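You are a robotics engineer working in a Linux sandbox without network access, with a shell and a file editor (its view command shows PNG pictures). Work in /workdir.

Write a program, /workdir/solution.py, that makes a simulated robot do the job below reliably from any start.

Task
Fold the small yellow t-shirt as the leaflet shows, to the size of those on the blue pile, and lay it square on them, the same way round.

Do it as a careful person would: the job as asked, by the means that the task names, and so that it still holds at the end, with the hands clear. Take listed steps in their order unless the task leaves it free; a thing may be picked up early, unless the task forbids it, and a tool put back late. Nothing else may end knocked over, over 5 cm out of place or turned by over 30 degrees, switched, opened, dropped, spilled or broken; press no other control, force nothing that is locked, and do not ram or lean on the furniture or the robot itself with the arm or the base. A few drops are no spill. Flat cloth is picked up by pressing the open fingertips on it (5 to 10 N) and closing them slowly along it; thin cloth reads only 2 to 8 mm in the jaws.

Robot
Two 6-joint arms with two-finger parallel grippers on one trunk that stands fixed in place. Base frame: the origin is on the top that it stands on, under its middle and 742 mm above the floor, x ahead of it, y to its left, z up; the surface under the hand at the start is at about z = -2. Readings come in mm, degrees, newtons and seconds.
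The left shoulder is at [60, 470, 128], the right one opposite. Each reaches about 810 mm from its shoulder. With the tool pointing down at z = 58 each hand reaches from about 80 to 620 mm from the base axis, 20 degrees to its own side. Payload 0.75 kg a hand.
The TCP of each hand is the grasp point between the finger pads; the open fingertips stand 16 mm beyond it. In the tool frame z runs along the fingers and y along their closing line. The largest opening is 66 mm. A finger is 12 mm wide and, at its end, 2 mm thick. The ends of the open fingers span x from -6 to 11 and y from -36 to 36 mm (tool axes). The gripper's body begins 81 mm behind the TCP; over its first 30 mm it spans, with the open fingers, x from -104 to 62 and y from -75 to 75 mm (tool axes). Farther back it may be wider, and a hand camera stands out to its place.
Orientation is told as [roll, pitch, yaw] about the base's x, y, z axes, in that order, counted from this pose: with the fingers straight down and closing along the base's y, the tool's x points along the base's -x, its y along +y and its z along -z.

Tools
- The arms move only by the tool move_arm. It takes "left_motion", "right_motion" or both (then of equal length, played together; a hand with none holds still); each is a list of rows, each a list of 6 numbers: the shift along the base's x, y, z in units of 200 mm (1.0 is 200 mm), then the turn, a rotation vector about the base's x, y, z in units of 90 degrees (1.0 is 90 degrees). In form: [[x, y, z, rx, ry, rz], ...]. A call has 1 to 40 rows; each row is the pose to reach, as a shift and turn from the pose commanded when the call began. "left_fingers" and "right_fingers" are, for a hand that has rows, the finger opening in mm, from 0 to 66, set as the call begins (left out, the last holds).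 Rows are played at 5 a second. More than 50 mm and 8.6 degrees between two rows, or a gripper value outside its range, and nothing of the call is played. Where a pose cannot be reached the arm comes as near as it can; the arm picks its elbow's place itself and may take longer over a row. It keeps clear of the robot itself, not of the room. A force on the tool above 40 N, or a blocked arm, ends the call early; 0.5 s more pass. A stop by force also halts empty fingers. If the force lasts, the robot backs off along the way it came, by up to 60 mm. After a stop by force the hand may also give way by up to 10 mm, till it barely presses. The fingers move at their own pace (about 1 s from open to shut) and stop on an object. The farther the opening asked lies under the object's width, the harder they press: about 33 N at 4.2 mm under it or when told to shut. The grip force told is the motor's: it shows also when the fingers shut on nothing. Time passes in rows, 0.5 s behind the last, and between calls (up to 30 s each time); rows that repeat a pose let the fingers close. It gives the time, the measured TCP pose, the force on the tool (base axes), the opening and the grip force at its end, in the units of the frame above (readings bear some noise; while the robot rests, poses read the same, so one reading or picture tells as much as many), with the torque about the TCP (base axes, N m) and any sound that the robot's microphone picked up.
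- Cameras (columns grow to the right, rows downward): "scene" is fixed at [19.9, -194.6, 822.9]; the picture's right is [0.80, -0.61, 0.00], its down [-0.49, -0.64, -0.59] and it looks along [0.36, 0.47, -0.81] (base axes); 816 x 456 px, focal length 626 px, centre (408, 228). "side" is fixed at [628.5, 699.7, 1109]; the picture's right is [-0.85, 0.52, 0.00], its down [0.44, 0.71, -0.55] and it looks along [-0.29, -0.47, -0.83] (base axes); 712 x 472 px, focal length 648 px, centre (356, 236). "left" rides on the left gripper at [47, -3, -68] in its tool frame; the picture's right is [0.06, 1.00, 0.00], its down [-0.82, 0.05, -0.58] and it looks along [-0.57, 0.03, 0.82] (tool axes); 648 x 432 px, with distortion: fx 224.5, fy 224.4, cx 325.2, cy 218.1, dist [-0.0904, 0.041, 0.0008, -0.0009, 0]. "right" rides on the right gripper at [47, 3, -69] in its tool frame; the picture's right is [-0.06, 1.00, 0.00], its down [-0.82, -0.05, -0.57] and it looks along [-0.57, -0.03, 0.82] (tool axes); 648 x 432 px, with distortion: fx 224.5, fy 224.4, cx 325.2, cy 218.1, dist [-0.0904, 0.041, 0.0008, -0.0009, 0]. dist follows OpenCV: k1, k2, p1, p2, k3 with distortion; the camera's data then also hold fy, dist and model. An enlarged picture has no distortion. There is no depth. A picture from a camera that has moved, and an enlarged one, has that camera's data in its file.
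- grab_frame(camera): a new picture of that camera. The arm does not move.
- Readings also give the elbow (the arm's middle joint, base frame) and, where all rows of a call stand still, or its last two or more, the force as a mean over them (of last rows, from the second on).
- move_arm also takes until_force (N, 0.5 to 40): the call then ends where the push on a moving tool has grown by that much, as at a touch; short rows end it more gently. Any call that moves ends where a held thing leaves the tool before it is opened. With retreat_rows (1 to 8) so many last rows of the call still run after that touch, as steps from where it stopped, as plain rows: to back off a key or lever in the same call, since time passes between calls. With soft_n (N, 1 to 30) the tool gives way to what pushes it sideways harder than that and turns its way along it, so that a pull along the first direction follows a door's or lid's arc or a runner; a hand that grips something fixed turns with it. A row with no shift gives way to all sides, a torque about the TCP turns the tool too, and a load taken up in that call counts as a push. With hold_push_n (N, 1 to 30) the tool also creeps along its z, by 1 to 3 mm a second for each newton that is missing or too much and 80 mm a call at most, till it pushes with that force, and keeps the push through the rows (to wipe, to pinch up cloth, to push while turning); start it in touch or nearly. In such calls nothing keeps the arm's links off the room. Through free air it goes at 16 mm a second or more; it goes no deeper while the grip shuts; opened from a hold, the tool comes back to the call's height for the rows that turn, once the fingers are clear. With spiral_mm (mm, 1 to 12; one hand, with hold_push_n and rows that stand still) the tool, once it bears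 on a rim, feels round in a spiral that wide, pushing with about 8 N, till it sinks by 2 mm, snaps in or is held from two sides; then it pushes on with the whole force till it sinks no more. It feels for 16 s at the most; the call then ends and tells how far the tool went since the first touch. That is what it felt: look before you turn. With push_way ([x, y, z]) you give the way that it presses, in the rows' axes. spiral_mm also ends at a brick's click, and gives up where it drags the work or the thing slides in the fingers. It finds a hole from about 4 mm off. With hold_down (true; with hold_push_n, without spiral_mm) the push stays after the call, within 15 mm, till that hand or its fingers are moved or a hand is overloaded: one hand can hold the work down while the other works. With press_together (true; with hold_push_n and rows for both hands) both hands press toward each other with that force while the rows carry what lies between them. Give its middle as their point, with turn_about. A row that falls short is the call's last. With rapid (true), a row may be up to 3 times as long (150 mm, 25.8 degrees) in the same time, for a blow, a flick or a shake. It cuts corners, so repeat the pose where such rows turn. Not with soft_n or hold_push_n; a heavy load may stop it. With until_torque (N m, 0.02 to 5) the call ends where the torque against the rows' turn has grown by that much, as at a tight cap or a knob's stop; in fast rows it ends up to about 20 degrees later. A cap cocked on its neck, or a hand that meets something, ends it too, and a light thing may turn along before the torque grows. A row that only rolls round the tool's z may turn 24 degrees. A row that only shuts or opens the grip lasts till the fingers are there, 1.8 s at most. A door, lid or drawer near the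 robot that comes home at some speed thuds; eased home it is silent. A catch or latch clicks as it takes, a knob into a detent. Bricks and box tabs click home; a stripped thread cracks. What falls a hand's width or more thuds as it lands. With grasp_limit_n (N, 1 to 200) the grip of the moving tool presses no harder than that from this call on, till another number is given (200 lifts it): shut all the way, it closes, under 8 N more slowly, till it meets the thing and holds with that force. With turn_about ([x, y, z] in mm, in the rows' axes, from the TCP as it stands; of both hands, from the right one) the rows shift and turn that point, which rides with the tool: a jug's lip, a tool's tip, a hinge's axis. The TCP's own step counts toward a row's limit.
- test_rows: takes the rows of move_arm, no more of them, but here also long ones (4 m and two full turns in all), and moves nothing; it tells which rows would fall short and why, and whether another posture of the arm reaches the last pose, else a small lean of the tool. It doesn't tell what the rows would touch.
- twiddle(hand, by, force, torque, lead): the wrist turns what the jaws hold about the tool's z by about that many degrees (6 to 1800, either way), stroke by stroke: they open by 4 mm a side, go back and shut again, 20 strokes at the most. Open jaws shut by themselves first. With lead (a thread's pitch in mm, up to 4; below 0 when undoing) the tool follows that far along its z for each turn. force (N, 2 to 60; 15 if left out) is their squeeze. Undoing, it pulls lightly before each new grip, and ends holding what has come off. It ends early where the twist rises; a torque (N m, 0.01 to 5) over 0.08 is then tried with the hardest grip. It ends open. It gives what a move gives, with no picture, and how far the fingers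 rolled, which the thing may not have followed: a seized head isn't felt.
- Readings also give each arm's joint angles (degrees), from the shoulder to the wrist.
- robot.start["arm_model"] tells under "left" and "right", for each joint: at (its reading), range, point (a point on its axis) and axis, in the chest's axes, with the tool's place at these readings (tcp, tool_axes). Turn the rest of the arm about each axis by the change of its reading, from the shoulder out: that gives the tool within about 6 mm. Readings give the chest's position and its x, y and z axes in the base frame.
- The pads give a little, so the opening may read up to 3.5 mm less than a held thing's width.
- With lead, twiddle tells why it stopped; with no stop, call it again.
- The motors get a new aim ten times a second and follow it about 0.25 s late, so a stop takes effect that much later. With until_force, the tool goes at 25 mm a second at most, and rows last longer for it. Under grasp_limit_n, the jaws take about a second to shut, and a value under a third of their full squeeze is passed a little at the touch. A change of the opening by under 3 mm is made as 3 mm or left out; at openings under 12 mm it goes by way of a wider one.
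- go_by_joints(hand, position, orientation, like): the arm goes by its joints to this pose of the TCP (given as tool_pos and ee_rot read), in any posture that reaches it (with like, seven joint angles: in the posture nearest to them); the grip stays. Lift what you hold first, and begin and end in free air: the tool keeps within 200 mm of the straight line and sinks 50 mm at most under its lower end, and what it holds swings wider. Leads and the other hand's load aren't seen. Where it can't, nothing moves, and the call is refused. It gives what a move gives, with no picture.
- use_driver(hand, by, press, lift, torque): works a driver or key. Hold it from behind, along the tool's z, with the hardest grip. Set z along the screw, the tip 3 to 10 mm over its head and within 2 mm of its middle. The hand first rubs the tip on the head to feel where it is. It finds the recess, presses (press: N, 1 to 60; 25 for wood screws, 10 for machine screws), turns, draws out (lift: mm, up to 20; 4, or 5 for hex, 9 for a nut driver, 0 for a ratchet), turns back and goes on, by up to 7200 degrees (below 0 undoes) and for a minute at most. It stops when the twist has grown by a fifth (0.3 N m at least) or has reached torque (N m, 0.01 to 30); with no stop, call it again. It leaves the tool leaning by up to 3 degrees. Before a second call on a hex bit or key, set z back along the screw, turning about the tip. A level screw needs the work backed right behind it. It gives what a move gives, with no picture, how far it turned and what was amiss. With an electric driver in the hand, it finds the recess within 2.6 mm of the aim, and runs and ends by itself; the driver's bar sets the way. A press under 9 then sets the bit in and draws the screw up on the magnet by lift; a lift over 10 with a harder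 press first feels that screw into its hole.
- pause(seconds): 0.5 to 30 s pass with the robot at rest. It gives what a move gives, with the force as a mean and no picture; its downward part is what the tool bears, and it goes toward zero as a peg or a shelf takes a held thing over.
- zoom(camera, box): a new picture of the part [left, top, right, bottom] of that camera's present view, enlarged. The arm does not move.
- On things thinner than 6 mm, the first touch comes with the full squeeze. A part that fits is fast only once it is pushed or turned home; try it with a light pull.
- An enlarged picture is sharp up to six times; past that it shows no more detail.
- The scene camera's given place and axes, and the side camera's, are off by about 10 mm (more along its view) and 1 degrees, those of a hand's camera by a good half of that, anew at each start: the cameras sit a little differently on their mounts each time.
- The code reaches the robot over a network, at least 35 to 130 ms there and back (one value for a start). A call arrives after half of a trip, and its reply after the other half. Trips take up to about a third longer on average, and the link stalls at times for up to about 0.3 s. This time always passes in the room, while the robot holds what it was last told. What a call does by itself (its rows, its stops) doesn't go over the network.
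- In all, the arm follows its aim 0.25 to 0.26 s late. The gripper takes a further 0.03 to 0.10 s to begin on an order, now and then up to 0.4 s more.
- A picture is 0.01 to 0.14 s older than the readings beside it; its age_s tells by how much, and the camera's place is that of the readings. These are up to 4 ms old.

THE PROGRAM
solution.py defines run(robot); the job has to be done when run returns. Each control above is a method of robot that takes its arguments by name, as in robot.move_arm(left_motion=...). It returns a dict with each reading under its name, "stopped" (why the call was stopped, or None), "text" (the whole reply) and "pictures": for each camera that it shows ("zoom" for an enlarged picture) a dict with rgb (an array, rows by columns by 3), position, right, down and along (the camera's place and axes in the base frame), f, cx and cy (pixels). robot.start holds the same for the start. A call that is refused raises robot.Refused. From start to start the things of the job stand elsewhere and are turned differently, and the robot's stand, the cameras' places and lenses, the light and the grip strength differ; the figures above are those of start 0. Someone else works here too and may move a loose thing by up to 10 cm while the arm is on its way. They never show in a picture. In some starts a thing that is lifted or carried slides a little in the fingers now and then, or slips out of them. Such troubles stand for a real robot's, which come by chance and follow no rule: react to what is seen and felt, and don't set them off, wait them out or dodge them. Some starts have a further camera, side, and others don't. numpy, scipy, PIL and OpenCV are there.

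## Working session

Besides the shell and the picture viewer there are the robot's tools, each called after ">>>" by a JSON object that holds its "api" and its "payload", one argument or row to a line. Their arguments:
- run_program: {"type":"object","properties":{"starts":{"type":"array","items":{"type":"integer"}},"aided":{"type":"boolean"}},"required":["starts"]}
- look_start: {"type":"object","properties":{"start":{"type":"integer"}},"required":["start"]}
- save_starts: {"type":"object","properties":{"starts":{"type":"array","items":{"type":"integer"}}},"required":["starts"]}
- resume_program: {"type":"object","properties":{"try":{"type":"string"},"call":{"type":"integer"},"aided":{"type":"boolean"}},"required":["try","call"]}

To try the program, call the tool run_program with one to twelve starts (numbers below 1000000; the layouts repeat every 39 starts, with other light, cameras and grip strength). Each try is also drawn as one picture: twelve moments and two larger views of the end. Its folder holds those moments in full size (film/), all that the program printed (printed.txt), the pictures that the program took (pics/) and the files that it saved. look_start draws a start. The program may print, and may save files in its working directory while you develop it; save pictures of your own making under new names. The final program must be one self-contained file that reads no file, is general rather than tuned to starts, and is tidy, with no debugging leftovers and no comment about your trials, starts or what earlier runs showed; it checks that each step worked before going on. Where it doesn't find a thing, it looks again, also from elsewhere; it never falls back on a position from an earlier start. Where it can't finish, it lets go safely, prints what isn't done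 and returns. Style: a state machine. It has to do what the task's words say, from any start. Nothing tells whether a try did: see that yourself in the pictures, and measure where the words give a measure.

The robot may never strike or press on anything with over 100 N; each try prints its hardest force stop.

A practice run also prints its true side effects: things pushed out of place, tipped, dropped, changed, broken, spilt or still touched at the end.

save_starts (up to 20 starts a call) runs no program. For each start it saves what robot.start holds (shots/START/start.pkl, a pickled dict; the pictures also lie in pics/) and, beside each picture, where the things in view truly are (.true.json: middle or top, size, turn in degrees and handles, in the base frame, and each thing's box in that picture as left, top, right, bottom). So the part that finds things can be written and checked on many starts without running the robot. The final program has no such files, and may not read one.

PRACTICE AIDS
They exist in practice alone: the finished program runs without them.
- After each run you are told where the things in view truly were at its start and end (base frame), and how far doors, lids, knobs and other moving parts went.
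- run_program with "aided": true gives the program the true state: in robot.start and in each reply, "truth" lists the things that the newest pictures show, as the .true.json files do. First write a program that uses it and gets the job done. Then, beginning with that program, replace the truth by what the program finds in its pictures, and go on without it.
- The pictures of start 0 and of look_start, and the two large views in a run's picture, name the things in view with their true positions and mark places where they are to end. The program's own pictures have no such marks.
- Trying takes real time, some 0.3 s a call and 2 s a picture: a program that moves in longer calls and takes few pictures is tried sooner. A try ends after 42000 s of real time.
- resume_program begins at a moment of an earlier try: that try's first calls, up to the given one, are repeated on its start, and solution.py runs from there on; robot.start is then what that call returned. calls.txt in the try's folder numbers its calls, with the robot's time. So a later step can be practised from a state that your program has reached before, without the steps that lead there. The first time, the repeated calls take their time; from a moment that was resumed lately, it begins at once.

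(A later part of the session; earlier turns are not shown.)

```bash
cd /workdir && cat src/60_cloth.py src/65_room.py src/70_hands.py
```

```text
# ---------------------------------------------------------------- the shirt's shape

# The flat shirt in its own frame: u runs from the hem to the collar, v across from the middle.
HALF_HEM, SHIRT_LENGTH = 155.0, 425.0
HALF_BODY = np.array([(0, HALF_HEM), (375, HALF_HEM), (SHIRT_LENGTH, 50)])
HALF_STRIP = np.array([(0, 90), (408, 90), (SHIRT_LENGTH, 50)])
HALF_COLLAR = np.array([(415, 0), (416, 18), (427, 50), (412, 76)])
SLEEVE = np.array([(245, HALF_HEM), (243, 205), (318, 252), (375, HALF_HEM)])


class Frame:
    """A place and a direction on the table."""

    def __init__(self, origin, angle):
        self.origin, self.angle = np.array(origin, float), angle
        self.along, self.across = heading(angle), normal(heading(angle))

    def place(self, local):
        return self.origin + np.asarray(local, float) @ [self.along, self.across]

    def local(self, xy):
        return (np.asarray(xy)[..., :2] - self.origin) @ np.transpose([self.along, self.across])


def along_polyline(corners, step):
    corners = np.asarray(corners, float)
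    return np.concatenate([np.linspace(a, b, 1 + int(norm(a - b) / step), endpoint=False)
                           for a, b in zip(corners, corners[1:])])


def both_sides(half):
    half = np.atleast_2d(half)
    return np.r_[half, half * [1, -1]]


class Outline:
    """What a thing covers of the table."""

    def __init__(self, grid, mask):
        self.grid, self.mask = grid, mask
        self.points = grid.xy[mask]
        self.area = len(self.points) * grid.cell ** 2
        inside, outside = (cv2.distanceTransform(np.uint8(part), cv2.DIST_L2, 5) for part in (mask, ~mask))
        self.field = cv2.GaussianBlur(inside - outside - (mask - 0.5), (0, 0), 1) * grid.cell
        contour = max(cv2.findContours(np.uint8(mask), cv2.RETR_EXTERNAL, cv2.CHAIN_APPROX_NONE)[0], key=len)
        self.rim = grid.place(contour[:, 0])
        self.bends = grid.place(cv2.approxPolyDP(contour, 7 / grid.cell, True)[:, 0])

    def core(self):
        return np.average(self.points, 0, self.field[self.mask] ** 4)

    def depth(self, xy):
        """How far inside the outline these places lie."""
        return self.grid.sample(self.field, xy)

    def inward(self, tip, reach=40):
        """The way into the cloth from a place on its rim, and the share of the cloth around that place."""
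        near = self.points[norm(self.points - tip) < reach]
        return unit(near.mean(0) - tip), len(near) * self.grid.cell ** 2 / (np.pi * reach ** 2)

    def farthest(self, way, around, reach):
        near = self.rim[norm(self.rim - around) < max(reach, norm(self.rim - around).min() + 5)]
        return near[np.argmax(near @ way)]

    def inside(self, near, inset):
        """The place this far inside the rim, where the rim is nearest."""
        edge = self.rim[norm(self.rim - near).argmin()]
        return edge + inset * self.inward(edge, 20)[0]

    def tips(self):
        """The outline's corners, each with the share of cloth around it."""
        shares = [self.inward(bend)[1] for bend in self.bends]
        return [(bend, share) for bend, share in zip(self.bends, shares) if share < 0.43]

    def fit(self, frame, rim, stiffness=10.0):
        """Moves the frame so that these points of its own, a little sheared or widened, lie on the rim.

        Gives the frame and the points' depths.
        """
        def misfit(x):
            bent = rim + np.outer(rim[:, 1], x[3:]) / HALF_HEM
            return np.r_[self.depth(Frame(frame.origin + x[:2], frame.angle + x[2] / 200).place(bent)),
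                         np.tile(x[3:], 20) * stiffness / 10]
        x = least_squares(misfit, np.zeros(5), loss="cauchy", f_scale=3, max_nfev=30).x
        return Frame(frame.origin + x[:2], frame.angle + x[2] / 200), misfit(x)[:len(rim)]


def find_hem(cloth):
    """The frame of the straight end that looks most like the hem, and how well it does (0 to 1)."""
    sides = [along_polyline([(5, side * HALF_HEM), (125, side * HALF_HEM)], 10) for side in (1, -1)]
    end = along_polyline([(0, 5 - HALF_HEM), (0, HALF_HEM)], 10)
    best = (None, 0.0)
    for (a, _), (b, _) in itertools.permutations(cloth.tips(), 2):
        frame = Frame((a + b) / 2, bearing(normal(b - a)))
        if not 250 < norm(a - b) < 345 or cloth.depth(frame.place((80, 0))) < 30:
            continue
        frame, depths = cloth.fit(frame, np.concatenate([*sides, end]), 1.0)
        parts = np.split(np.exp(-(depths / 10) ** 2), [len(sides[0]), 2 * len(sides[0])])
        u, v = frame.local(cloth.rim).T
        beyond = np.maximum(-u, abs(v) - HALF_HEM)[u < 125].max(initial=0)
        likeness = np.prod([part.mean() for part in parts]) ** (1 / 3) * np.exp(-(beyond / 55) ** 4)
        best = max(best, (frame, likeness), key=lambda found: found[1])
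    return best


def find_neck(cloth, hem):
    """How far to the side of the hem's frame the collar's notch lies, and how well the outline fits it (0 to 1)."""
    rim = both_sides(along_polyline(HALF_COLLAR, 7))
    tried = np.array(list(itertools.product(range(-30, 21, 2), range(-40, 41, 2), np.linspace(-0.2, 0.2, 9))))[:, None]
    points = rim + tried[..., :2] + tried[..., 2:] * np.outer(rim[:, 1], (1, 0))
    likeness = np.exp(-(cloth.depth(hem.place(points)) / 3) ** 2).mean(1)
    return tried[likeness.argmax(), 0, 1], likeness.max()


# A folded thing: the frame at the middle of its square end, its size, and how far its outline is off square.
Block = namedtuple("Block", "frame length width bulge dent")


def middle_of(block):
    return block.frame.place((block.length / 2, 0))


def corners_of(block):
    return block.frame.place([(u, side * block.width / 2) for u in (0, block.length) for side in (1, -1)])


def fit_block(outline, angle):
    """Measures a folded shirt whose collar points about that way."""
    frame = Frame(outline.points.mean(0), angle)
    for _ in range(4):
        u, v = frame.local(outline.rim).T
        band = (u > u.min() + 25) & (u < u.max() - 45) & (abs(v) > 40)
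        sides = [band & (v * sign > 0) for sign in (1, -1)]
        if min(side.sum() for side in sides) < 10:
            raise Trouble("it has no straight sides")
        slope = np.mean([theilslopes(v[side][::3], u[side][::3])[0] for side in sides])
        frame = Frame(frame.origin, frame.angle + slope)
    left, right = (np.median(v[side]) for side in sides)
    foot = (u < 0) & (v < left - 20) & (v > right + 20)
    if not foot.any():
        raise Trouble("it has no straight end")
    end = np.median(u[foot])
    beyond = np.maximum.reduce([v - left, right - v, end - u])
    return Block(Frame(frame.place((end, (left + right) / 2)), frame.angle), u.max() - end, left - right,
                 beyond.max(), -beyond[band | foot].min())


# ---------------------------------------------------------------- the other things on the table

MAP = Grid((-180, -520), (600, 560), 1.5)
CARD_LEAN, CARD_HALF_WIDTH, CARD_HEIGHT = 28 * DEG, 210.0, 265.0


def middle_of_drawings(views, frame, table):
    """Where along the leaflet's foot its row of yellow drawings has its middle."""
    across, up = np.meshgrid(np.arange(-550, 550, 2.0), np.arange(160, 260, 2.0))
    face = at_height(frame.place(np.stack([up * np.sin(CARD_LEAN), across], -1)), table + up * np.cos(CARD_LEAN))
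    yellow, seen = 0, 0
    for view in views:
        image, clear = view.colours_at(face)
        yellow, seen = yellow + (is_yellow(image) & clear), seen + clear
    drawn = across[0, (yellow > 0.5 * seen + 0.6).sum(0) > 2]
    return (drawn[0] + drawn[-1]) / 2 if len(drawn) and abs(np.ptp(drawn) - 378) < 35 else np.inf


def find_leaflet(views, points, table):
    """The frame at the middle of the leaflet's foot, pointing to its back, from points on its print."""
    height = points[:, 2] - table
    points = points[(height > 12) & (height < CARD_HEIGHT) & (points[:, 0] > 250) & (norm(points) < 900)]
    setback, high = (points[:, 2] - table) * np.tan(CARD_LEAN), points[:, 2] > table + 60
    if high.sum() < 30:
        return None
    votes = []
    for angle in np.arange(-50, 50) * DEG:
        feet = np.sort((points[:, :2] @ heading(angle) - setback)[high])
        counts = np.searchsorted(feet, feet + 12) - np.arange(len(feet))
        votes.append((counts.max(), angle, feet[counts.argmax()] + 6))
    _, angle, foot = max(votes)
    frame = Frame(foot * heading(angle), angle)
    u, v = frame.local(points).T
    middle = middle_of_drawings(views, frame, table) - 10
    on_card = (abs(u - setback) < 10) & (abs(v - middle) < CARD_HALF_WIDTH)
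    if on_card.sum() < 50 or np.ptp(points[on_card, 2]) < 80:
        return None
    slope, shift = np.polyfit(v[on_card], (u - setback)[on_card], 1)
    return Frame(frame.place((shift + slope * middle, middle)), angle - slope)


def leaflet_box(frame, table):
    axes = spin(2, frame.angle) @ spin(1, CARD_LEAN)
    return Box(at_height(frame.origin, table) + axes @ [60, 0, 150], axes, (60, CARD_HALF_WIDTH + 10, 155))


def find_pile(views, z, before=None):
    """The pile's top as a block, from views that have the whole of it between them."""
    blue, seen = 0, 0
    for view in views:
        image, clear = view.colours(MAP, z)
        blue, seen = blue + (is_blue(image) & clear), seen + clear
    mask = ndimage.binary_fill_holes(largest_part(grown(grown(grown(blue > 0.7 * seen, 2), -5), 3)))
    if not 25000 < mask.sum() * MAP.cell ** 2 < 70000:
        return None
    outline = Outline(MAP, mask)
    corners = cv2.boxPoints(cv2.minAreaRect(np.float32(outline.rim)))
    frame = Frame(corners.mean(0), bearing(max(np.diff(corners, axis=0), key=norm)))
    if before:
        return fit_block(outline, frame.angle + np.pi * (frame.along @ before.frame.along < 0))
    u, v = frame.local(outline.points).T
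    shade = np.log(mosaic(views, MAP, z)[..., 2] + 0.02)
    lines = abs(cv2.GaussianBlur(shade, (0, 0), 1.5) - cv2.GaussianBlur(shade, (0, 0), 4))[mask]

    def collar_signs(depth):
        """The collar's end has sloping shoulders, and the collar's seams show near it."""
        return np.log(lines[(depth > 18) & (depth < 60) & (abs(v) < 50)].mean()) - 2 * np.log((depth < 16).sum())

    turned = collar_signs(u - u.min()) > collar_signs(u.max() - u)
    return fit_block(outline, frame.angle + np.pi * turned)


def with_rim(pile):
    """The pile with the rounded rim that lies around its top."""
    return pile._replace(frame=Frame(pile.frame.place((-2.5, 0)), pile.frame.angle), length=pile.length + 5, width=pile.width + 5)


def height_of(block, points):
    """The height of a folded thing's top, from the points in space that lie on it."""
    u, v = block.frame.local(points).T
    on_top = (u > 15) & (u < block.length - 25) & (abs(v) < block.width / 2 - 15) & (abs(points[:, 2] - 50) < 50)
    return np.median(points[on_top, 2]) if on_top.sum() >= 5 else None


def pile_under(view, pile, z):
    """Where the pile has got to under the shirt, from what still shows of its rim."""
    image, clear = view.colours(MAP, z)
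    shirt = convex(largest_part(grown(is_yellow(image) & clear, -1)))
    rim = Outline(MAP, largest_part(grown(grown(shirt | is_blue(image) & clear, 3), -3))).rim[::3]
    shows = Outline(MAP, shirt).depth(rim) < -5

    def moved(x):
        return Frame(Frame(middle_of(pile) + x[:2], pile.frame.angle + x[2] / 100).place((-pile.length / 2, 0)),
                     pile.frame.angle + x[2] / 100)

    def misfit(x):
        u, v = moved(x).local(rim).T
        depth = np.minimum.reduce([u, pile.width / 2 - abs(v), pile.length - 0.35 * abs(abs(v) - 48) - u])
        return np.r_[np.where(shows, depth, np.maximum(depth, 0)), np.tile(x / 8, 200)]

    return pile._replace(frame=moved(least_squares(misfit, np.zeros(3), loss="soft_l1", f_scale=3).x))


def find_collar(image, block):
    """How far from a folded shirt's middle the dark arcs of its collar lie."""
    shade = np.log(image[..., 0] + 0.02)
    dark = np.clip(cv2.GaussianBlur(shade, (0, 0), 3) - cv2.GaussianBlur(shade, (0, 0), 0.8), -0.04, 0.04) / 0.04
    dark *= grown(is_yellow(image), -2)
    tried = np.array(list(itertools.product(range(-14, 15, 2), range(-44, 45, 2), range(36, 57, 5), range(42, 59, 4))))
    arc = heading(np.linspace(115, 245, 21) * DEG).T
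    plainness = np.mean([MAP.sample(dark, block.frame.place(tried[:, None, :2] + (block.length, 0)
                                                            + (tried[:, None, 2:] - band) * arc))
                         for band in (0, 11)], (0, 2))
    return tried[plainness.argmax(), 1]


def convex(mask):
    if not mask.any():
        raise Trouble("the shirt is not found")
    return MAP.fill(cv2.convexHull(np.float32(MAP.xy[mask]))[:, 0])


def pile_box(pile, top):
    return Box(at_height(middle_of(pile), top - 50), spin(2, pile.frame.angle), (pile.length / 2 + 3, pile.width / 2 + 5, 50))


def find_far_edge(views, table):
    """The frame, pointing outward, on the straight line ahead across which the colour changes most."""
    grid = Grid((200, -420), (680, 420), 3.0)
    image = mosaic(views, grid, table)
    bare = ~grown(is_yellow(image) | is_blue(image) | (image.sum(-1) < 0.1), 4)
    xy, colours, steps = grid.xy[bare], np.log(image[bare] + 0.02), []
    colours += 3 * (colours - colours.mean(1, keepdims=True))
    for angle in np.arange(-25, 26) * DEG:
        strips = np.clip((xy @ heading(angle) - 340) / 3, 0, 90).astype(int)
        means = np.array([np.bincount(strips, channel, 91) for channel in colours.T]) / (np.bincount(strips, None, 91) + 1)
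        step = norm((means[:, 5:-1] - means[:, 1:-5]).T)
        steps.append((step.max(), angle, 350 + 3 * step.argmax()))
    _, angle, distance = max(steps)
    return Frame(distance * heading(angle), angle)


# ---------------------------------------------------------------- what the hands can do

# The way of a hand that lets a fold go: share of the opening along the jaws, way onward, and rise.
UNCURLING = [(0.25, 0, 2), (0.5, 0, 4), (0.5, 3, 6), (0.5, 20, 22), (0.5, 25, 55)]


def parked(hand):
    return inverse(hand, np.array([280, SIDE[hand] * 420, 260.0]), tool_axes(-SIDE[hand] * 0.3))


def looking(hand, target, distance, yaw):
    """Joints with which the hand's camera has the target in the middle of its clear view."""
    for lean in sorted(np.arange(-30, 60, 3) * DEG, key=abs):
        axes = tool_axes(yaw, lean, azimuth(hand, target))
        q = inverse(hand, target - axes @ ([47, 0, -84] + distance * np.array([-0.14, 0, 0.99])), axes)
        if joint_room(q) > 0.08:
            return q
    raise NoWay("the camera cannot be brought there")


def give(hand, point):
    """How far the soft arm has to aim beyond a surface to press on it with about 8 N."""
    return norm(point[:2] - SHOULDER[hand][:2]) / 48


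def between(first, last, count):
    return np.linspace(first, last, count + 1)[1:]


class Hands:
    """Travels, looks, pinches cloth, carries it and lets it go."""

    def __init__(self, robot):
        self.arms, self.planner = Arms(robot), Planner()
        self.holding, self.level, self.fingers, self.white = set(), {}, {}, {}

    def joints(self):
        return {hand: self.arms.joints(hand) for hand in HANDS}

    def tips(self, hand):
        return self.arms.pose(hand)[0]

    def ridge(self, hand):
        """The bearing of the ridge of cloth between the jaws."""
        return bearing(self.arms.aim(hand)[1][:, 1]) - np.pi / 2

    def go(self, paths, fingers=None, **options):
        """Plays joint paths; returns whether they ended at the force asked for."""
        fault = self.arms.play(paths, fingers, **options)
        if fault and ("until_force" not in options or "left the tool" in fault or "reach" in fault):
            raise Trouble(fault)
        for hand in self.holding:
            if self.arms.opening(hand) < 0.5:
                raise Trouble("the %s hand holds nothing" % hand)
        return bool(fault)

    def nudge(self, shifts, fingers=None, **options):
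        return self.go({hand: [shifted(hand, self.arms.joints(hand), shift)]
                        for hand, shift in shifts.items()}, fingers, **options)

    def travel(self, ways, fingers=None):
        """Takes empty hands through free air to the first joints of their ways, and on along these."""
        start = self.joints()
        paths = self.planner.free_way(start, {**start, **{hand: way[0] for hand, way in ways.items()}})
        self.go({hand: [*paths[hand][1:], *way[1:]] for hand, way in ways.items()}, fingers, step=90)
        for hand in ways:
            self.arms.hangs_free(hand)

    def plan_on(self, ways):
        now = self.joints()
        return self.planner.plan(ways, now, {hand: now[hand] for hand in HANDS if hand not in ways})[0]

    def plan_anew(self, ways, opening):
        return self.planner.plan(ways, {}, {hand: parked(hand) for hand in HANDS if hand not in ways}, opening)

    def view(self, hand):
        view = self.arms.view(hand)
        view.clear, view.white = ~grown(self.fingers[hand], 4), self.white[hand]
        return view

    def hover(self, postures, opening):
        """Brings hands above these postures, parks an idle one, and gives what each lags by."""
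        ways = {hand: [parked(hand)] * 2 for hand in HANDS if hand not in self.holding}
        ways.update({hand: [shifted(hand, q, height * UP) for height in (80, 35)] for hand, q in postures.items()})
        self.travel(ways, dict.fromkeys(postures, opening))
        return {hand: (forward(hand, q)[0] - self.tips(hand)) * [1, 1, 0] for hand, q in postures.items()}

    def press(self, postures, opening):
        """Sets the open fingertips down at these postures till they press with 5 N or a little more."""
        lag = self.hover(postures, opening)
        depth = {hand: give(hand, self.tips(hand)) for hand in postures}
        self.go({hand: [shifted(hand, q, lag[hand] + z * UP) for z in (18, 9, 4, 5 - depth[hand])]
                 for hand, q in postures.items()})
        for _ in range(16):
            light = [hand for hand in postures if self.arms.force(hand)[2] < 5]
            if not light:
                return
            self.nudge({hand: -0.4 * depth[hand] * UP for hand in light})
        raise Trouble("the fingers feel nothing under them")

    def pinch(self, paths, opening, inward):
        """Pinches up cloth at the beginning of the paths, or farther inward; gives the rest of the paths."""
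        empty = list(paths)
        for deeper in (0, 11, 24):
            self.press({hand: shifted(hand, paths[hand][0], at_height(deeper * inward[hand], 0.0))
                        for hand in empty}, opening)
            if self.arms.play({hand: [self.arms.joints(hand)] for hand in empty}, 0, hold_push_n=5):
                self.nudge(dict.fromkeys(empty, 0), 0)
            else:
                for hand in empty:
                    self.arms.pressed(hand, give(hand, self.tips(hand)))
            self.holding |= {hand for hand in empty if self.arms.opening(hand) >= 0.7}
            empty = [hand for hand in empty if hand not in self.holding]
            if not empty:
                return {hand: path[1:] for hand, path in paths.items()}
            self.nudge(dict.fromkeys(empty, 45 * UP))
        self.nudge(dict.fromkeys(paths, 15 * UP))
        self.let_go(paths)
        raise Trouble("the pinch caught nothing")

    def drag(self, paths, opening):
        """Presses the fingertips on the cloth and keeps them pressed along the paths."""
        self.press({hand: path[0] for hand, path in paths.items()}, opening)
        beyond = {hand: self.arms.aim(hand)[0] - forward(hand, path[0])[0] for hand, path in paths.items()}
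        self.go({hand: [shifted(hand, q, beyond[hand]) for q in path[1:]] for hand, path in paths.items()},
                step=14, hold_push_n=2)
        for hand in paths:
            self.arms.pressed(hand, 0.6 * give(hand, self.tips(hand)))
        self.nudge(dict.fromkeys(paths, 70 * UP))

    def settle(self, goals, rounds=2):
        """Makes up for what the soft arms have fallen short of these places by."""
        for _ in range(rounds):
            misses = {hand: (goal - self.tips(hand)) * [1, 1, 0.6] for hand, goal in goals.items()}
            misses = {hand: miss for hand, miss in misses.items() if norm(miss) > 8 / rounds}
            if misses:
                self.nudge(misses)

    def let_go(self, hands, opening=30.0):
        self.holding -= set(hands)
        self.nudge(dict.fromkeys(hands, 0), opening)
        self.go({hand: [shifted(hand, self.arms.joints(hand), rise * UP - 6 * self.arms.aim(hand)[1][:, 2])
                        for rise in (15, 60)] for hand in hands})

    def jaws_toward(self, hand, way):
        jaws = self.arms.aim(hand)[1][:, 1]
        return np.sign(jaws[:2] @ way) * jaws

    def keep_one_finger(self, hands, opening, way):
        """Changes the opening and moves that way by half as much, so that one finger stays where it presses."""
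        change = max(abs(opening - self.arms.opening(hand)) for hand in hands)
        self.go({hand: [shifted(hand, self.arms.joints(hand), share * change / 2 * self.jaws_toward(hand, way))
                        for share in between(0.25, 1, round(change / 20))] for hand in hands}, opening)

    def let_uncurl(self, hands, opening, away):
        """Opens with one finger going up and the other away, so that the doubled edge can spring straight."""
        self.holding -= set(hands)
        self.nudge(dict.fromkeys(hands, 0), 16)
        paths, widths = {}, {}
        for hand in hands:
            now, jaws = self.arms.joints(hand), self.jaws_toward(hand, away)
            wanted = min(6, self.planner.clearance(hand, body(hand, now, 32)) - 1)
            for widths[hand], room in ((opening, 1), (32, 1), (32, 0.5), (32, 0.25), (32, 0)):
                paths[hand] = [shifted(hand, now, at_height(room * (part * jaws[:2] + on * away), part * abs(jaws[2]) + rise))
                               for part, on, rise in np.multiply(UNCURLING, [widths[hand], 1, 1])]
                if self.planner.clearance(hand, body(hand, np.array(paths[hand]), widths[hand])).min() > wanted:
                    break
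        if self.arms.play(paths, widths):
            self.nudge(dict.fromkeys(hands, 50 * UP))

    def middle(self):
        return (self.tips("left") + self.tips("right"))[:2] / 2

    def gap(self):
        return norm((self.tips("left") - self.tips("right"))[:2])

    def draw_apart(self, postures):
        """Goes toward these postures till the cloth between the hands is taut."""
        for _ in range(3):
            if not self.go({hand: [q] for hand, q in postures.items()}, step=12, until_force=5.5):
                return
            apart = unit(self.tips("left") - self.tips("right"))
            self.nudge({hand: SIDE[hand] * 6 * apart for hand in HANDS})
            if (self.arms.force("right") - self.arms.force("left")) @ apart > 9:
                return
```

```bash
cd /workdir && cat src/75_places.py; sed -n 1,330p src/80_job.py
```

```text
# ---------------------------------------------------------------- where there is room for the shirt

# A place for the shirt: the frame at the middle of the edge that the hands hold, pointing into the
# cloth, the sign of v on the left hand's side, and how awkward the place is.
Place = namedtuple("Place", "frame left cost")

# What a step needs of the table, in the shirt's frame: points that have to lie free, points that had
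# better lie free, pairs of points that the two hands pinch at once, how far from a shoulder the two may
# be, the hands' room around them, how far ahead of the robot's mast they have to be, and pairs of
# points where the hands let go.
Need = namedtuple("Need", "body loose pairs far room ahead ends", defaults=((610, 610), 36, 20, ()))
ROOM = Grid((-200, -700), (700, 700), 4.0)


def covering(half, side=None):
    """Points on and within this half of a rim, on one side or on both."""
    rim = along_polyline([(half[0][0], 0), *half, (half[-1][0], 0)], 25)
    points = np.concatenate([rim, *(rim[::2] * [1, share] for share in (0.15, 0.45, 0.72))])
    return points * [1, side] if side else both_sides(points)


def need_of_side(side, other_folded):
    body = np.r_[covering(HALF_BODY, side), covering(HALF_STRIP if other_folded else HALF_BODY, -side)]
    sleeve = along_polyline(SLEEVE, 25) * [1, side]
    if other_folded:
        return Need(body, sleeve, [np.array([(28, 147), (335, 225)]) * [1, side]], (580, 665))
    return Need(body, both_sides(sleeve), [np.array([(28, 147), (335, 200)]) * [1, side]])


NEED_OF_HEM = Need(covering(HALF_STRIP), HALF_STRIP, [both_sides((9, 64))],
                   room=42, ahead=30, ends=[both_sides((380, 68))])
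NEED_OF_PACKET = Need(covering(np.maximum(HALF_STRIP, [205, 0])), HALF_STRIP[1:], [both_sides((400, 64))],
                      room=70, ahead=105)


def free_room(boxes, table):
    """For each cell of the room's map, how far it is from where the boxes stand on the table."""
    points = at_height(ROOM.xy, table + 6)
    distance = np.minimum.reduce([box_distance(box, points) for box in boxes])
    return np.maximum(distance, 0) - ROOM.cell * ndimage.distance_transform_edt(distance <= 0)


def short_of(margin, field, points):
    """By how much the room falls short of the margin at the worst point of each set."""
    cells = np.clip((points - ROOM.low) / ROOM.cell + 0.5, 0, np.subtract(ROOM.shape, 1)).astype(int)
    return np.maximum(0, margin - field[cells[..., 0], cells[..., 1]].min(-1))


def stretch(pairs, near, far):
    """How far pairs of points, for the left and the right hand, lie outside this range from the shoulders."""
    reach = norm(pairs - [SHOULDER[hand][:2] for hand in HANDS])
    return (np.maximum(0, near - reach) + np.maximum(0, reach - far) / 2).sum(-1)


class Places:
    """Weighs the ways in which the shirt could lie on the table."""

    def __init__(self, planner, far_edge):
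        plates = [box for box in ROBOT_PARTS if box.half[2] < 20]
        self.robot = np.minimum(free_room([box for box in ROBOT_PARTS if box.half[2] >= 20], planner.table),
                                ROOM.xy[..., 0] + 80)
        self.leaflet, self.pile = (free_room([planner.things[name]], planner.table) for name in ("leaflet", "pile"))
        self.hard = np.minimum(self.robot, self.leaflet)
        self.tall = np.minimum(self.hard, self.pile)
        self.low = np.minimum(free_room(plates, planner.table), -far_edge.local(ROOM.xy)[..., 0])

    def awkward(self, need, origins, angle):
        """How badly the need is met with the shirt's frame at each of these origins."""
        body, loose, *pairs = (origins[:, None] + Frame((0, 0), angle).place(points)
                               for points in (need.body, need.loose, *need.pairs))
        cost = ((short_of(15, self.robot, body) / 14) ** 2 + (short_of(18, self.leaflet, body) / 14) ** 2
                + (short_of(20, self.pile, body) / 11) ** 2 + (short_of(10, self.tall, loose) / 25) ** 2
                + (short_of(0, self.low, body) / 50) ** 2)
        for pair in pairs:
            cost += ((short_of(30, self.tall, pair) / 12) ** 2 + (short_of(need.room, self.hard, pair) / 12) ** 2
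                     + (short_of(35, self.low, pair) / 20) ** 2 + (short_of(need.ahead, ROOM.xy[..., 0], pair) / 20) ** 2
                     + (np.minimum(*(stretch(pair[:, ::k], 240, need.far[::k]) for k in (1, -1))) / 28) ** 2)
        for pair in (origins[:, None] + Frame((0, 0), angle).place(points) for points in need.ends):
            cost += (np.minimum(stretch(pair, 230, 620), stretch(pair[:, ::-1], 230, 620)) / 28) ** 2
        return cost

    def best(self, need, held, track, track_room, angles):
        """Places from good to bad to lay the shirt at, holding it high at one point and low along a track."""
        places, origins = [], Grid((0, -280), (530, 290), 12.0).xy.reshape(-1, 2)
        for angle in angles * DEG:
            turned, cost = Frame((0, 0), angle), self.awkward(need, origins, angle)
            for left in [left for left in (1, -1) if left * turned.across[1] > -0.01]:
                high, *lows = (origins[:, None] + turned.place(both_sides(point)[::left]) for point in (held, *track))
                total = (cost + 0.5 * turned.across[0] ** 2 + (origins[:, 1] / 700) ** 2
                         + (stretch(high, 220, 620) / 35) ** 2 + np.max([
                             (stretch(low, 185, 680) / 12) ** 2 + (short_of(35, self.low, low) / 20) ** 2
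                             + (short_of(30, self.tall, low) / 30) ** 2 + (short_of(track_room, self.hard, low) / 8) ** 2
                             for low in lows], 0))
                places.append(Place(Frame(origins[total.argmin()], angle), left, total.min()))
        return sorted(places, key=lambda place: place.cost)

    def for_rope(self):
        body = covering([(-100, 235), (0, 270), (100, 235)])
        return self.best(Need(body, body[:1], [both_sides((u, 235)) for u in (-40, 40)]),
                         (0, 0), [(0, 235)], 36, np.arange(0, 360, 7.5))

    def for_spread(self, collar_far):
        """The free edge comes to lie on the side where the hem is wanted, with some room for the yoke."""
        loose = both_sides([(0, 255), (65, 210), (-45, 150), (-65, 100), (-85, 50), (-85, 0)])
        return self.best(Need(covering([(-15, 180), (320, 170)]), loose, [both_sides((270, 148))]),
                         (300, 235), [(5, 235), (45, 235), (85, 235)], 70, np.arange(-45, 46, 5) + 180 * collar_far)

    def for_flat(self, collar_far, pile_left):
        need = need_of_side(1 if collar_far == pile_left else -1, False)
        return self.best(need._replace(pairs=[*need.pairs, both_sides((8, 145))]), (SHIRT_LENGTH, 145), [(8, 145)], 0,
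                         np.arange(-30, 31, 5) + 180 * (not collar_far))

    def better(self, frame, need, worth):
        """The frame to draw the shirt to for the next step, or None if that gains less than it is worth."""
        shifts = Grid((-160, -240), (161, 241), 8.0).xy.reshape(-1, 2)
        middle, cloth = need.body.mean(0), np.r_[need.body, need.loose]
        rubbing = short_of(8, self.tall, frame.place(cloth))
        best = (self.awkward(need, frame.origin[None], frame.angle)[0] - worth, None)
        for twist in np.arange(-30, 31, 5) * DEG:
            turned = Frame(frame.place(middle), frame.angle + twist)
            half_way = shifts[:, None] / 2 + Frame(turned.origin, frame.angle + twist / 2).place(cloth - middle)
            origins = turned.place(-middle) + shifts
            cost = (self.awkward(need, origins, turned.angle) + norm(shifts) / 200 + abs(twist)
                    + (np.maximum(0, abs(twist) - norm(shifts) / 300) / 0.08) ** 2
                    + (max(0, abs(turned.along[1]) - 0.45) / 0.15) ** 2
                    + (np.maximum(0, short_of(8, self.tall, half_way) - rubbing) / 8) ** 2)
            best = min(best, (cost.min(), Frame(origins[cost.argmin()], turned.angle)), key=lambda found: found[0])
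        return best[1]

# ---------------------------------------------------------------- the job

# The left hand's poses for the first look (the right's are mirrored): place, yaw, lean and its bearing.
FIRST_LOOKS = [((230, 250, 380), 0, 0, 0), ((290, 230, 330), 70, 10, 0), ((185, 235, 330), -60, 3, 0),
               ((220, 170, 280), -110, 10, 0), ((200, 200, 300), 0, 18, 90), ((170, 190, 280), 110, 10, 0),
               ((200, 190, 200), 30, 20, 0), ((230, 190, 300), 0, -12, 0)]
MOST_ROUNDS, MOST_FAILURES, MOST_LAYINGS = 55, 7, 4

Sight = namedtuple("Sight", "cloth image views")
Grasp = namedtuple("Grasp", "point ridge")

# Laying the shirt down with two hands: the fingers' opening for the pinch, the widest gap between the
# hands, how far the shirt hangs down, how much of it is trailed out flat, and the fingers' lean at the end.
Lay = namedtuple("Lay", "opening gap hang trail lean")
SPREAD, FLAT = Lay(36, 470, 310, 310, 0.0), Lay(32, 298, 410, 415, 0.4)

# A fold: the fingers' opening, the arc's rise as a share of its radius, and the height and the opening
# at which the fingers let go.
Fold = namedtuple("Fold", "opening rise height release")
SIDE_FOLD, HEM_FOLD = Fold(32, 0.5, 18, 50), Fold(32, 0.6, 30, 50)

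# One hand's part in a fold: from where to where, how much it matters that the jaws close along the
# fold's way, and whether it takes a sleeve.
Move = namedtuple("Move", "start end strict sleeve", defaults=(3.0, False))


def first_possible(attempt, options):
    """What the attempt gives for the first of the options that the arms can do."""
    for option in options:
        try:
            return attempt(option)
        except NoWay:
            continue
    raise NoWay("the arms can do it in none of the ways")


def abreast(middle, across, gap, z, ridges, strict, lean=(0.0, 0.0)):
    """Stops for two hands that hold an edge between them; across is the bearing from right to left."""
    return {hand: Stop(at_height(middle + SIDE[hand] * gap / 2 * heading(across), z), ridges[hand] + across, strict,
                       False, lean) for hand in HANDS}


def by_hand(stops):
    return {hand: [pair[hand] for pair in stops] for hand in stops[0]}


def leftward(v):
    """The bearing of the line from the right hand to the left, counted so that it passes through +y."""
    return np.pi / 2 + wrap(bearing(v) - np.pi / 2)


class Job:
    """The state machine. Each state is a method that does one step, checks it and names the next state."""

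    def __init__(self, robot):
        self.robot, self.hands = robot, Hands(robot)
        self.planner, self.arms = self.hands.planner, self.hands.arms
        self.leaflet = self.leaflet_home = self.pile = self.sight = self.hem = self.packet = None
        self.pile_top, self.far_edge, self.rounds = 0.0, Frame((600, 0), 0.0), 0
        self.room, self.places, self.steps, self.failures = None, {}, [], 0
        self.last_held, self.last_lay, self.tail, self.folded = [], None, None, []
        self.undone = "the shirt is not spread out"

    def run(self):
        state = self.look_around
        while state:
            if state != self.assess:
                self.steps.append(state)
            try:
                following = state()
                state, self.failures = following, self.failures * (state == self.assess)
            except (Trouble, self.robot.Refused) as trouble:
                self.failures += 1
                state = self.recover(state, trouble)
        print("Not done: " + self.undone if self.undone else "The shirt lies folded on the pile.")
        if self.leaflet_home:
            print("Not done: the leaflet is not back in its place")

    def steps_since(self, *states):
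        return list(itertools.takewhile(lambda step: step not in states, reversed(self.steps)))

    # ------------------------------------------------------------ getting to know the table

    def look_from(self, looks, take):
        views = []
        for point, yaw, lean, toward in looks:
            ways = {}
            for hand in HANDS:
                place = np.multiply(point, [1, SIDE[hand], 1])
                outward = azimuth(hand, place)
                axes = tool_axes(outward + SIDE[hand] * yaw * DEG, lean * DEG, outward + SIDE[hand] * toward * DEG)
                ways[hand] = [inverse(hand, place, axes)]
            self.hands.go(ways, OPEN, step=80)
            views += [take(hand) for hand in HANDS]
        return views

    def look_around(self):
        """Calibrates the hands' cameras, and finds the leaflet, the pile and the table."""
        hands = self.hands
        views = self.look_from(FIRST_LOOKS, self.arms.view)
        for hand in HANDS:
            own = [view for view in views if view.hand == hand]
            hands.fingers[hand], hands.white[hand] = finger_mask(own), table_white(own)
            for view in own:
                view.clear, view.white = ~grown(hands.fingers[hand], 3), hands.white[hand]
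        errors, points = calibrate(views, hands.fingers)
        if len(points) < 50 or max(abs(errors[hand] / ERROR_SPREAD).max() for hand in HANDS) > 8:
            raise Trouble("the pictures do not agree")
        self.arms.errors = errors
        for view in views:
            view.correct(errors[view.hand])
        self.pile = find_pile(views, 30.0)
        self.pile_top = self.pile and height_of(self.pile, points)
        if self.pile_top is None:
            raise Trouble("the pile is not found")
        self.set_leaflet(find_leaflet(views, points, 0.0))
        self.look_at_pile()
        self.feel_table(is_yellow(mosaic(views, ROOM, 10.0)))
        self.set_leaflet(find_leaflet(views, points, self.planner.table))
        if self.leaflet is None:
            self.far_edge = find_far_edge(views, self.planner.table)
        return self.make_room

    def set_leaflet(self, frame):
        """Without a leaflet ahead, the hands keep out of the unseen room behind the robot."""
        self.leaflet = frame
        self.planner.things["leaflet"] = (leaflet_box(frame, self.planner.table) if frame else
                                          Box(np.array([-300, 0, 120]), np.eye(3), (200, 400, 150)))

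    def set_pile(self, pile):
        self.pile, self.planner.things["pile"] = pile, pile_box(pile, self.pile_top + 5)

    def look_at_pile(self):
        for most_dent in (15, 15, 40):
            known = self.places and self.pile
            pile = (find_pile([self.view_of_pile()], self.pile_top, known)
                    or find_pile(self.look_from(FIRST_LOOKS[:4], self.hands.view), self.pile_top, known))
            if pile:
                moved = norm(middle_of(pile) - middle_of(self.pile))
                self.set_pile(pile)
                if moved < 25 and pile.dent < most_dent:
                    return
        raise Trouble("the pile is not found")

    def watch_pile(self, views):
        """Chooses the places anew if these views show all of the pile, and somewhere else."""
        with contextlib.suppress(Trouble):
            pile = find_pile(views, self.pile_top, self.pile)
            whole = pile and max(abs(pile.length - self.pile.length), abs(pile.width - self.pile.width), pile.dent) < 18
            if whole and norm(middle_of(pile) - middle_of(self.pile)) > 20:
                self.set_pile(self.pile._replace(frame=pile.frame))
                self.choose_places()

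    def view_of_pile(self):
        middle = at_height(middle_of(self.pile), self.pile_top)
        nearer = "left" if middle[1] > 0 else "right"

        def view(option):
            hand, distance, quarters = option
            posture = looking(hand, middle, distance, self.pile.frame.angle + quarters * np.pi / 2)
            if self.planner.clearance(hand, body(hand, posture, OPEN)) < 15:
                raise NoWay("no room for the camera")
            self.hands.travel({hand: [posture], OTHER[hand]: [parked(OTHER[hand])]}, OPEN)
            return self.hands.view(hand)

        return first_possible(view, itertools.product((nearer, OTHER[nearer]), (400, 360, 320), (1, -1, 0, 2)))

    def feel_table(self, shirt):
        """Each hand touches the bare table at a free spot."""
        room = Places(self.planner, Frame((370, 0), 0.0))
        free = np.minimum.reduce([room.tall, room.low + 30, ROOM.cell * ndimage.distance_transform_edt(~shirt) + 30])
        ways = {}
        for hand in HANDS:
            score = np.minimum(free, 90) - 0.1 * norm(ROOM.xy - [260, SIDE[hand] * 190])
            spot = ROOM.xy.reshape(-1, 2)[np.argmax(score - 100 * (SIDE[hand] * ROOM.xy[..., 1] < 110))]
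            ways[hand] = [Stop(at_height(spot, self.pile_top - 30), azimuth(hand, spot), 1.0, True)]
        self.hands.press({hand: path[0] for hand, path in self.hands.plan_anew(ways, 30)[0].items()}, 30)
        self.hands.level = {hand: self.hands.tips(hand)[2] for hand in HANDS}
        self.planner.table = np.mean(list(self.hands.level.values()))
        self.hands.nudge(dict.fromkeys(HANDS, 80 * UP))

    def choose_places(self):
        self.room = Places(self.planner, self.far_edge)
        collar_far = self.pile.frame.along[0] < 0
        self.places = {"rope": self.room.for_rope(), "spread": self.room.for_spread(collar_far),
                       "flat": self.room.for_flat(collar_far, self.pile.frame.origin[1] > 0)}

    def make_room(self):
        """Sets the leaflet back for the time being if the shirt could not lie flat before it."""
        if self.leaflet_home:
            self.look_at_leaflet()
        self.choose_places()
        if self.leaflet:
            now, back, cost = self.leaflet, Frame((515, self.leaflet.origin[1]), 0.0), self.places["flat"][0].cost
            self.set_leaflet(back)
            self.choose_places()
            self.set_leaflet(now)
            if cost - self.places["flat"][0].cost > 0.8:
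                self.leaflet_home = self.leaflet_home or now
                self.slide_leaflet(back)
            self.choose_places()
        return self.assess

    def look_at_leaflet(self):
        views = []
        for looks in ([FIRST_LOOKS[4], FIRST_LOOKS[6], FIRST_LOOKS[7]], FIRST_LOOKS[:3]):
            views += self.look_from(looks, self.hands.view)
            frame = find_leaflet(views, points_in_space(views), self.planner.table)
            if frame:
                return self.set_leaflet(frame)
        raise Trouble("the leaflet is not found")

    def slide_leaflet(self, goal):
        """Takes the leaflet by its two side edges and slides it there, or as far as it goes lightly."""
        frames = [Frame(x[:2], x[2]) for x in np.linspace([*self.leaflet.origin, self.leaflet.angle],
                                                          [*goal.origin, goal.angle], 5)]

        def way(hand, dip, skew, roll):
            finger = turn([0, 0, SIDE[hand] * skew]) @ [0, -SIDE[hand] * np.cos(dip), -np.sin(dip)]
            side = roll * unit(np.cross([1, 0, 0], finger))
            tool = np.column_stack([side, np.cross(finger, side), finger])
            path = []
            for frame, back in [(frames[0], 95), *((frame, 0) for frame in frames), (frames[-1], 70)]:
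                card = spin(2, frame.angle) @ spin(1, CARD_LEAN)
                point = card @ ([0, SIDE[hand] * (CARD_HALF_WIDTH - 32), 105] - back * finger)
                path.append(inverse(hand, at_height(frame.origin, self.planner.table) + point, card @ tool))
            path = np.array(path)
            gap = self.planner.clearance(hand, body(hand, path[:1], 50)).min()
            return (min(joint_room(path).min(), 0.2) - 0.3 * skew - 0.02 * max(0, 10 - gap)
                    - 0.1 * abs(np.diff(path, axis=0)).max()), path

        paths = {hand: max((way(hand, dip * DEG, skew * DEG, roll) for dip in (22, 32) for skew in (0, 8, 16, 24)
                            for roll in (1, -1)), key=lambda found: found[0])[1] for hand in HANDS}
        paths = {hand: np.clip(path, JOINT_LOW, JOINT_HIGH) for hand, path in paths.items()}
        self.hands.travel({hand: [shifted(hand, path[0], [-90, 0, 70]), path[0]] for hand, path in paths.items()}, 56)
        try:
            self.hands.go({hand: path[1:2] for hand, path in paths.items()}, step=20)
            self.hands.nudge(dict.fromkeys(HANDS, 0), 0, grasp_limit_n=14)
            held = self.leaflet.local(self.hands.middle())
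            self.hands.go({hand: path[2:-1] for hand, path in paths.items()}, step=20, until_force=13)
            angle = bearing(self.hands.tips("left") - self.hands.tips("right")) - np.pi / 2
            self.set_leaflet(Frame(Frame(self.hands.middle(), angle).place(-held), angle))
        finally:
            self.hands.nudge(dict.fromkeys(HANDS, 0), 50, grasp_limit_n=200)
            self.hands.go({hand: [shifted(hand, self.arms.joints(hand), extra - 75 * self.arms.aim(hand)[1][:, 2])
                                  for extra in ([0, 0, 0], [-100, 0, 80])] for hand in HANDS})
        self.hands.travel({hand: [parked(hand)] for hand in HANDS}, OPEN)
        self.look_at_leaflet()

    # ------------------------------------------------------------ spreading the shirt out

    def look(self, height=4.0):
        """The shirt from above, looked for farther afield if it is not in the middle."""
        views, aside = [], -40 * np.sign(self.pile.frame.origin[1])
        for x, y in ((245, 155), (330, 400), (180, 170)):
            self.hands.travel({hand: [looking(hand, np.array([x, aside + SIDE[hand] * y, 0]), 450,
                                              -SIDE[hand] * np.pi / 2)] for hand in HANDS}, OPEN)
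            views += [self.hands.view(hand) for hand in HANDS]
            mask, seen = self.shirt_in(views, self.planner.table + height)
            if mask.sum() > 4000 and ((grown(mask, 3) & ~seen).sum() < 50 or len(views) == 6):
                self.sight = Sight(Outline(MAP, mask), mosaic(views, MAP, self.planner.table + height), views)
                self.watch_pile(views)
                return self.sight.cloth
        raise Trouble("the shirt is not found")

    def shirt_in(self, views, z):
        """The cells of the map that are yellow in all the views that show them well, and those shown."""
        mask, seen = True, False
        for view in views:
            image, clear = view.colours(MAP, z)
            clear &= unit(view.position - at_height(MAP.xy, z))[..., 2] > 0.62
            mask, seen = mask & (is_yellow(image) | ~clear), seen | clear
        if self.leaflet:
            u, v = np.moveaxis(self.leaflet.local(MAP.xy), -1, 0)
            mask &= (u < 70) | (abs(v) > 1.3 * CARD_HALF_WIDTH)
        return grown(ndimage.binary_fill_holes(grown(largest_part(grown(mask & seen, -1)), 7)), -6), seen

    def print_shows(self, below=np.inf):
        """Whether the print on the chest shows, no farther from the hem than this."""
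        inner = grown(self.sight.cloth.mask, -4) & (self.hem.local(MAP.xy)[..., 0] < below)
        foreign = ~is_yellow(self.sight.image) & (self.sight.image[..., 2] > 0.22)
        return grown(inner & foreign, -1).sum() > 25

    def assess(self):
        """Looks at how the shirt lies and chooses the step that opens it further."""
        self.rounds += 1
        if self.rounds > MOST_ROUNDS:
            return self.finish
        begun, tried = bool(self.folded), self.steps_since(self.string_out, self.turn_over, self.fold_side).count
        self.undone, self.folded = "the shirt is not spread out", []
        cloth = self.look()
        self.hem, likeness = find_hem(cloth)
        if self.failures > 1 or tried(self.spread_by_sleeves) > 2:
            return self.string_out
        if cloth.area < 85000 and likeness > 0.55 and self.steps[-1] == self.spread_by_ends and not self.failures:
            return self.lay_by_hem
        if begun or cloth.area < 85000 or likeness < 0.75:
            return self.spread_by_ends if self.far_pairs() and tried(self.spread_by_ends) < 3 else self.string_out
        right_way_round = self.hem.along @ self.pile.frame.along < 0
        if self.print_shows(self.hem.local(cloth.rim)[:, 0].max() - 40) == right_way_round:
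            return self.turn_over
        if right_way_round and self.lies_flat():
            return self.assess if self.make_way(need_of_side(self.pile_side(), False), 4.0) else self.fold_side
        return self.spread_by_sleeves if self.steps[-2:] == [self.lay_by_hem] * 2 else self.lay_by_hem

    def lies_flat(self):
        """Whether the shirt has its full size and the shoulders lie where they should, as far as the table goes."""
        cloth, shoulders = self.sight.cloth, self.hem.place(both_sides(along_polyline(HALF_BODY[1:], 15)))
        over_edge = np.maximum(0, self.far_edge.local(shoulders)[:, 0])
        return cloth.area > 126000 and (cloth.depth(shoulders) + over_edge).min() > -25

    def ground(self, hand, point, reach=8):
        """The height of what cloth lies on around this point: the table, the pile or an arm's foot plate."""
        boxes = [self.planner.things["pile"], *(box for box in ROBOT_PARTS if box.half[2] < 20)]
        return max([self.hands.level[hand], *(box.middle[2] + box.half[2] for box in boxes
                                              if box_distance(box, at_height(point, box.middle[2])) < reach)])

    def on_cloth(self, hand, grasp, strict=1.0, lean=(0.0, 0.0)):
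        return Stop(at_height(grasp.point, self.ground(hand, grasp.point)), grasp.ridge, strict, True, lean)

    def pinch(self, paths, opening):
        cloth = self.sight.cloth
        nearest = {hand: cloth.rim[norm(cloth.rim - forward(hand, path[0])[0][:2]).argmin()]
                   for hand, path in paths.items()}
        return self.hands.pinch(paths, opening, {hand: cloth.inward(point)[0] for hand, point in nearest.items()})

    def corner(self, tip):
        inward = self.sight.cloth.inward(tip)[0]
        inset = min((14, 26, 38), key=lambda inset: self.crowded(tip + inset * inward) + 3 * inset)
```

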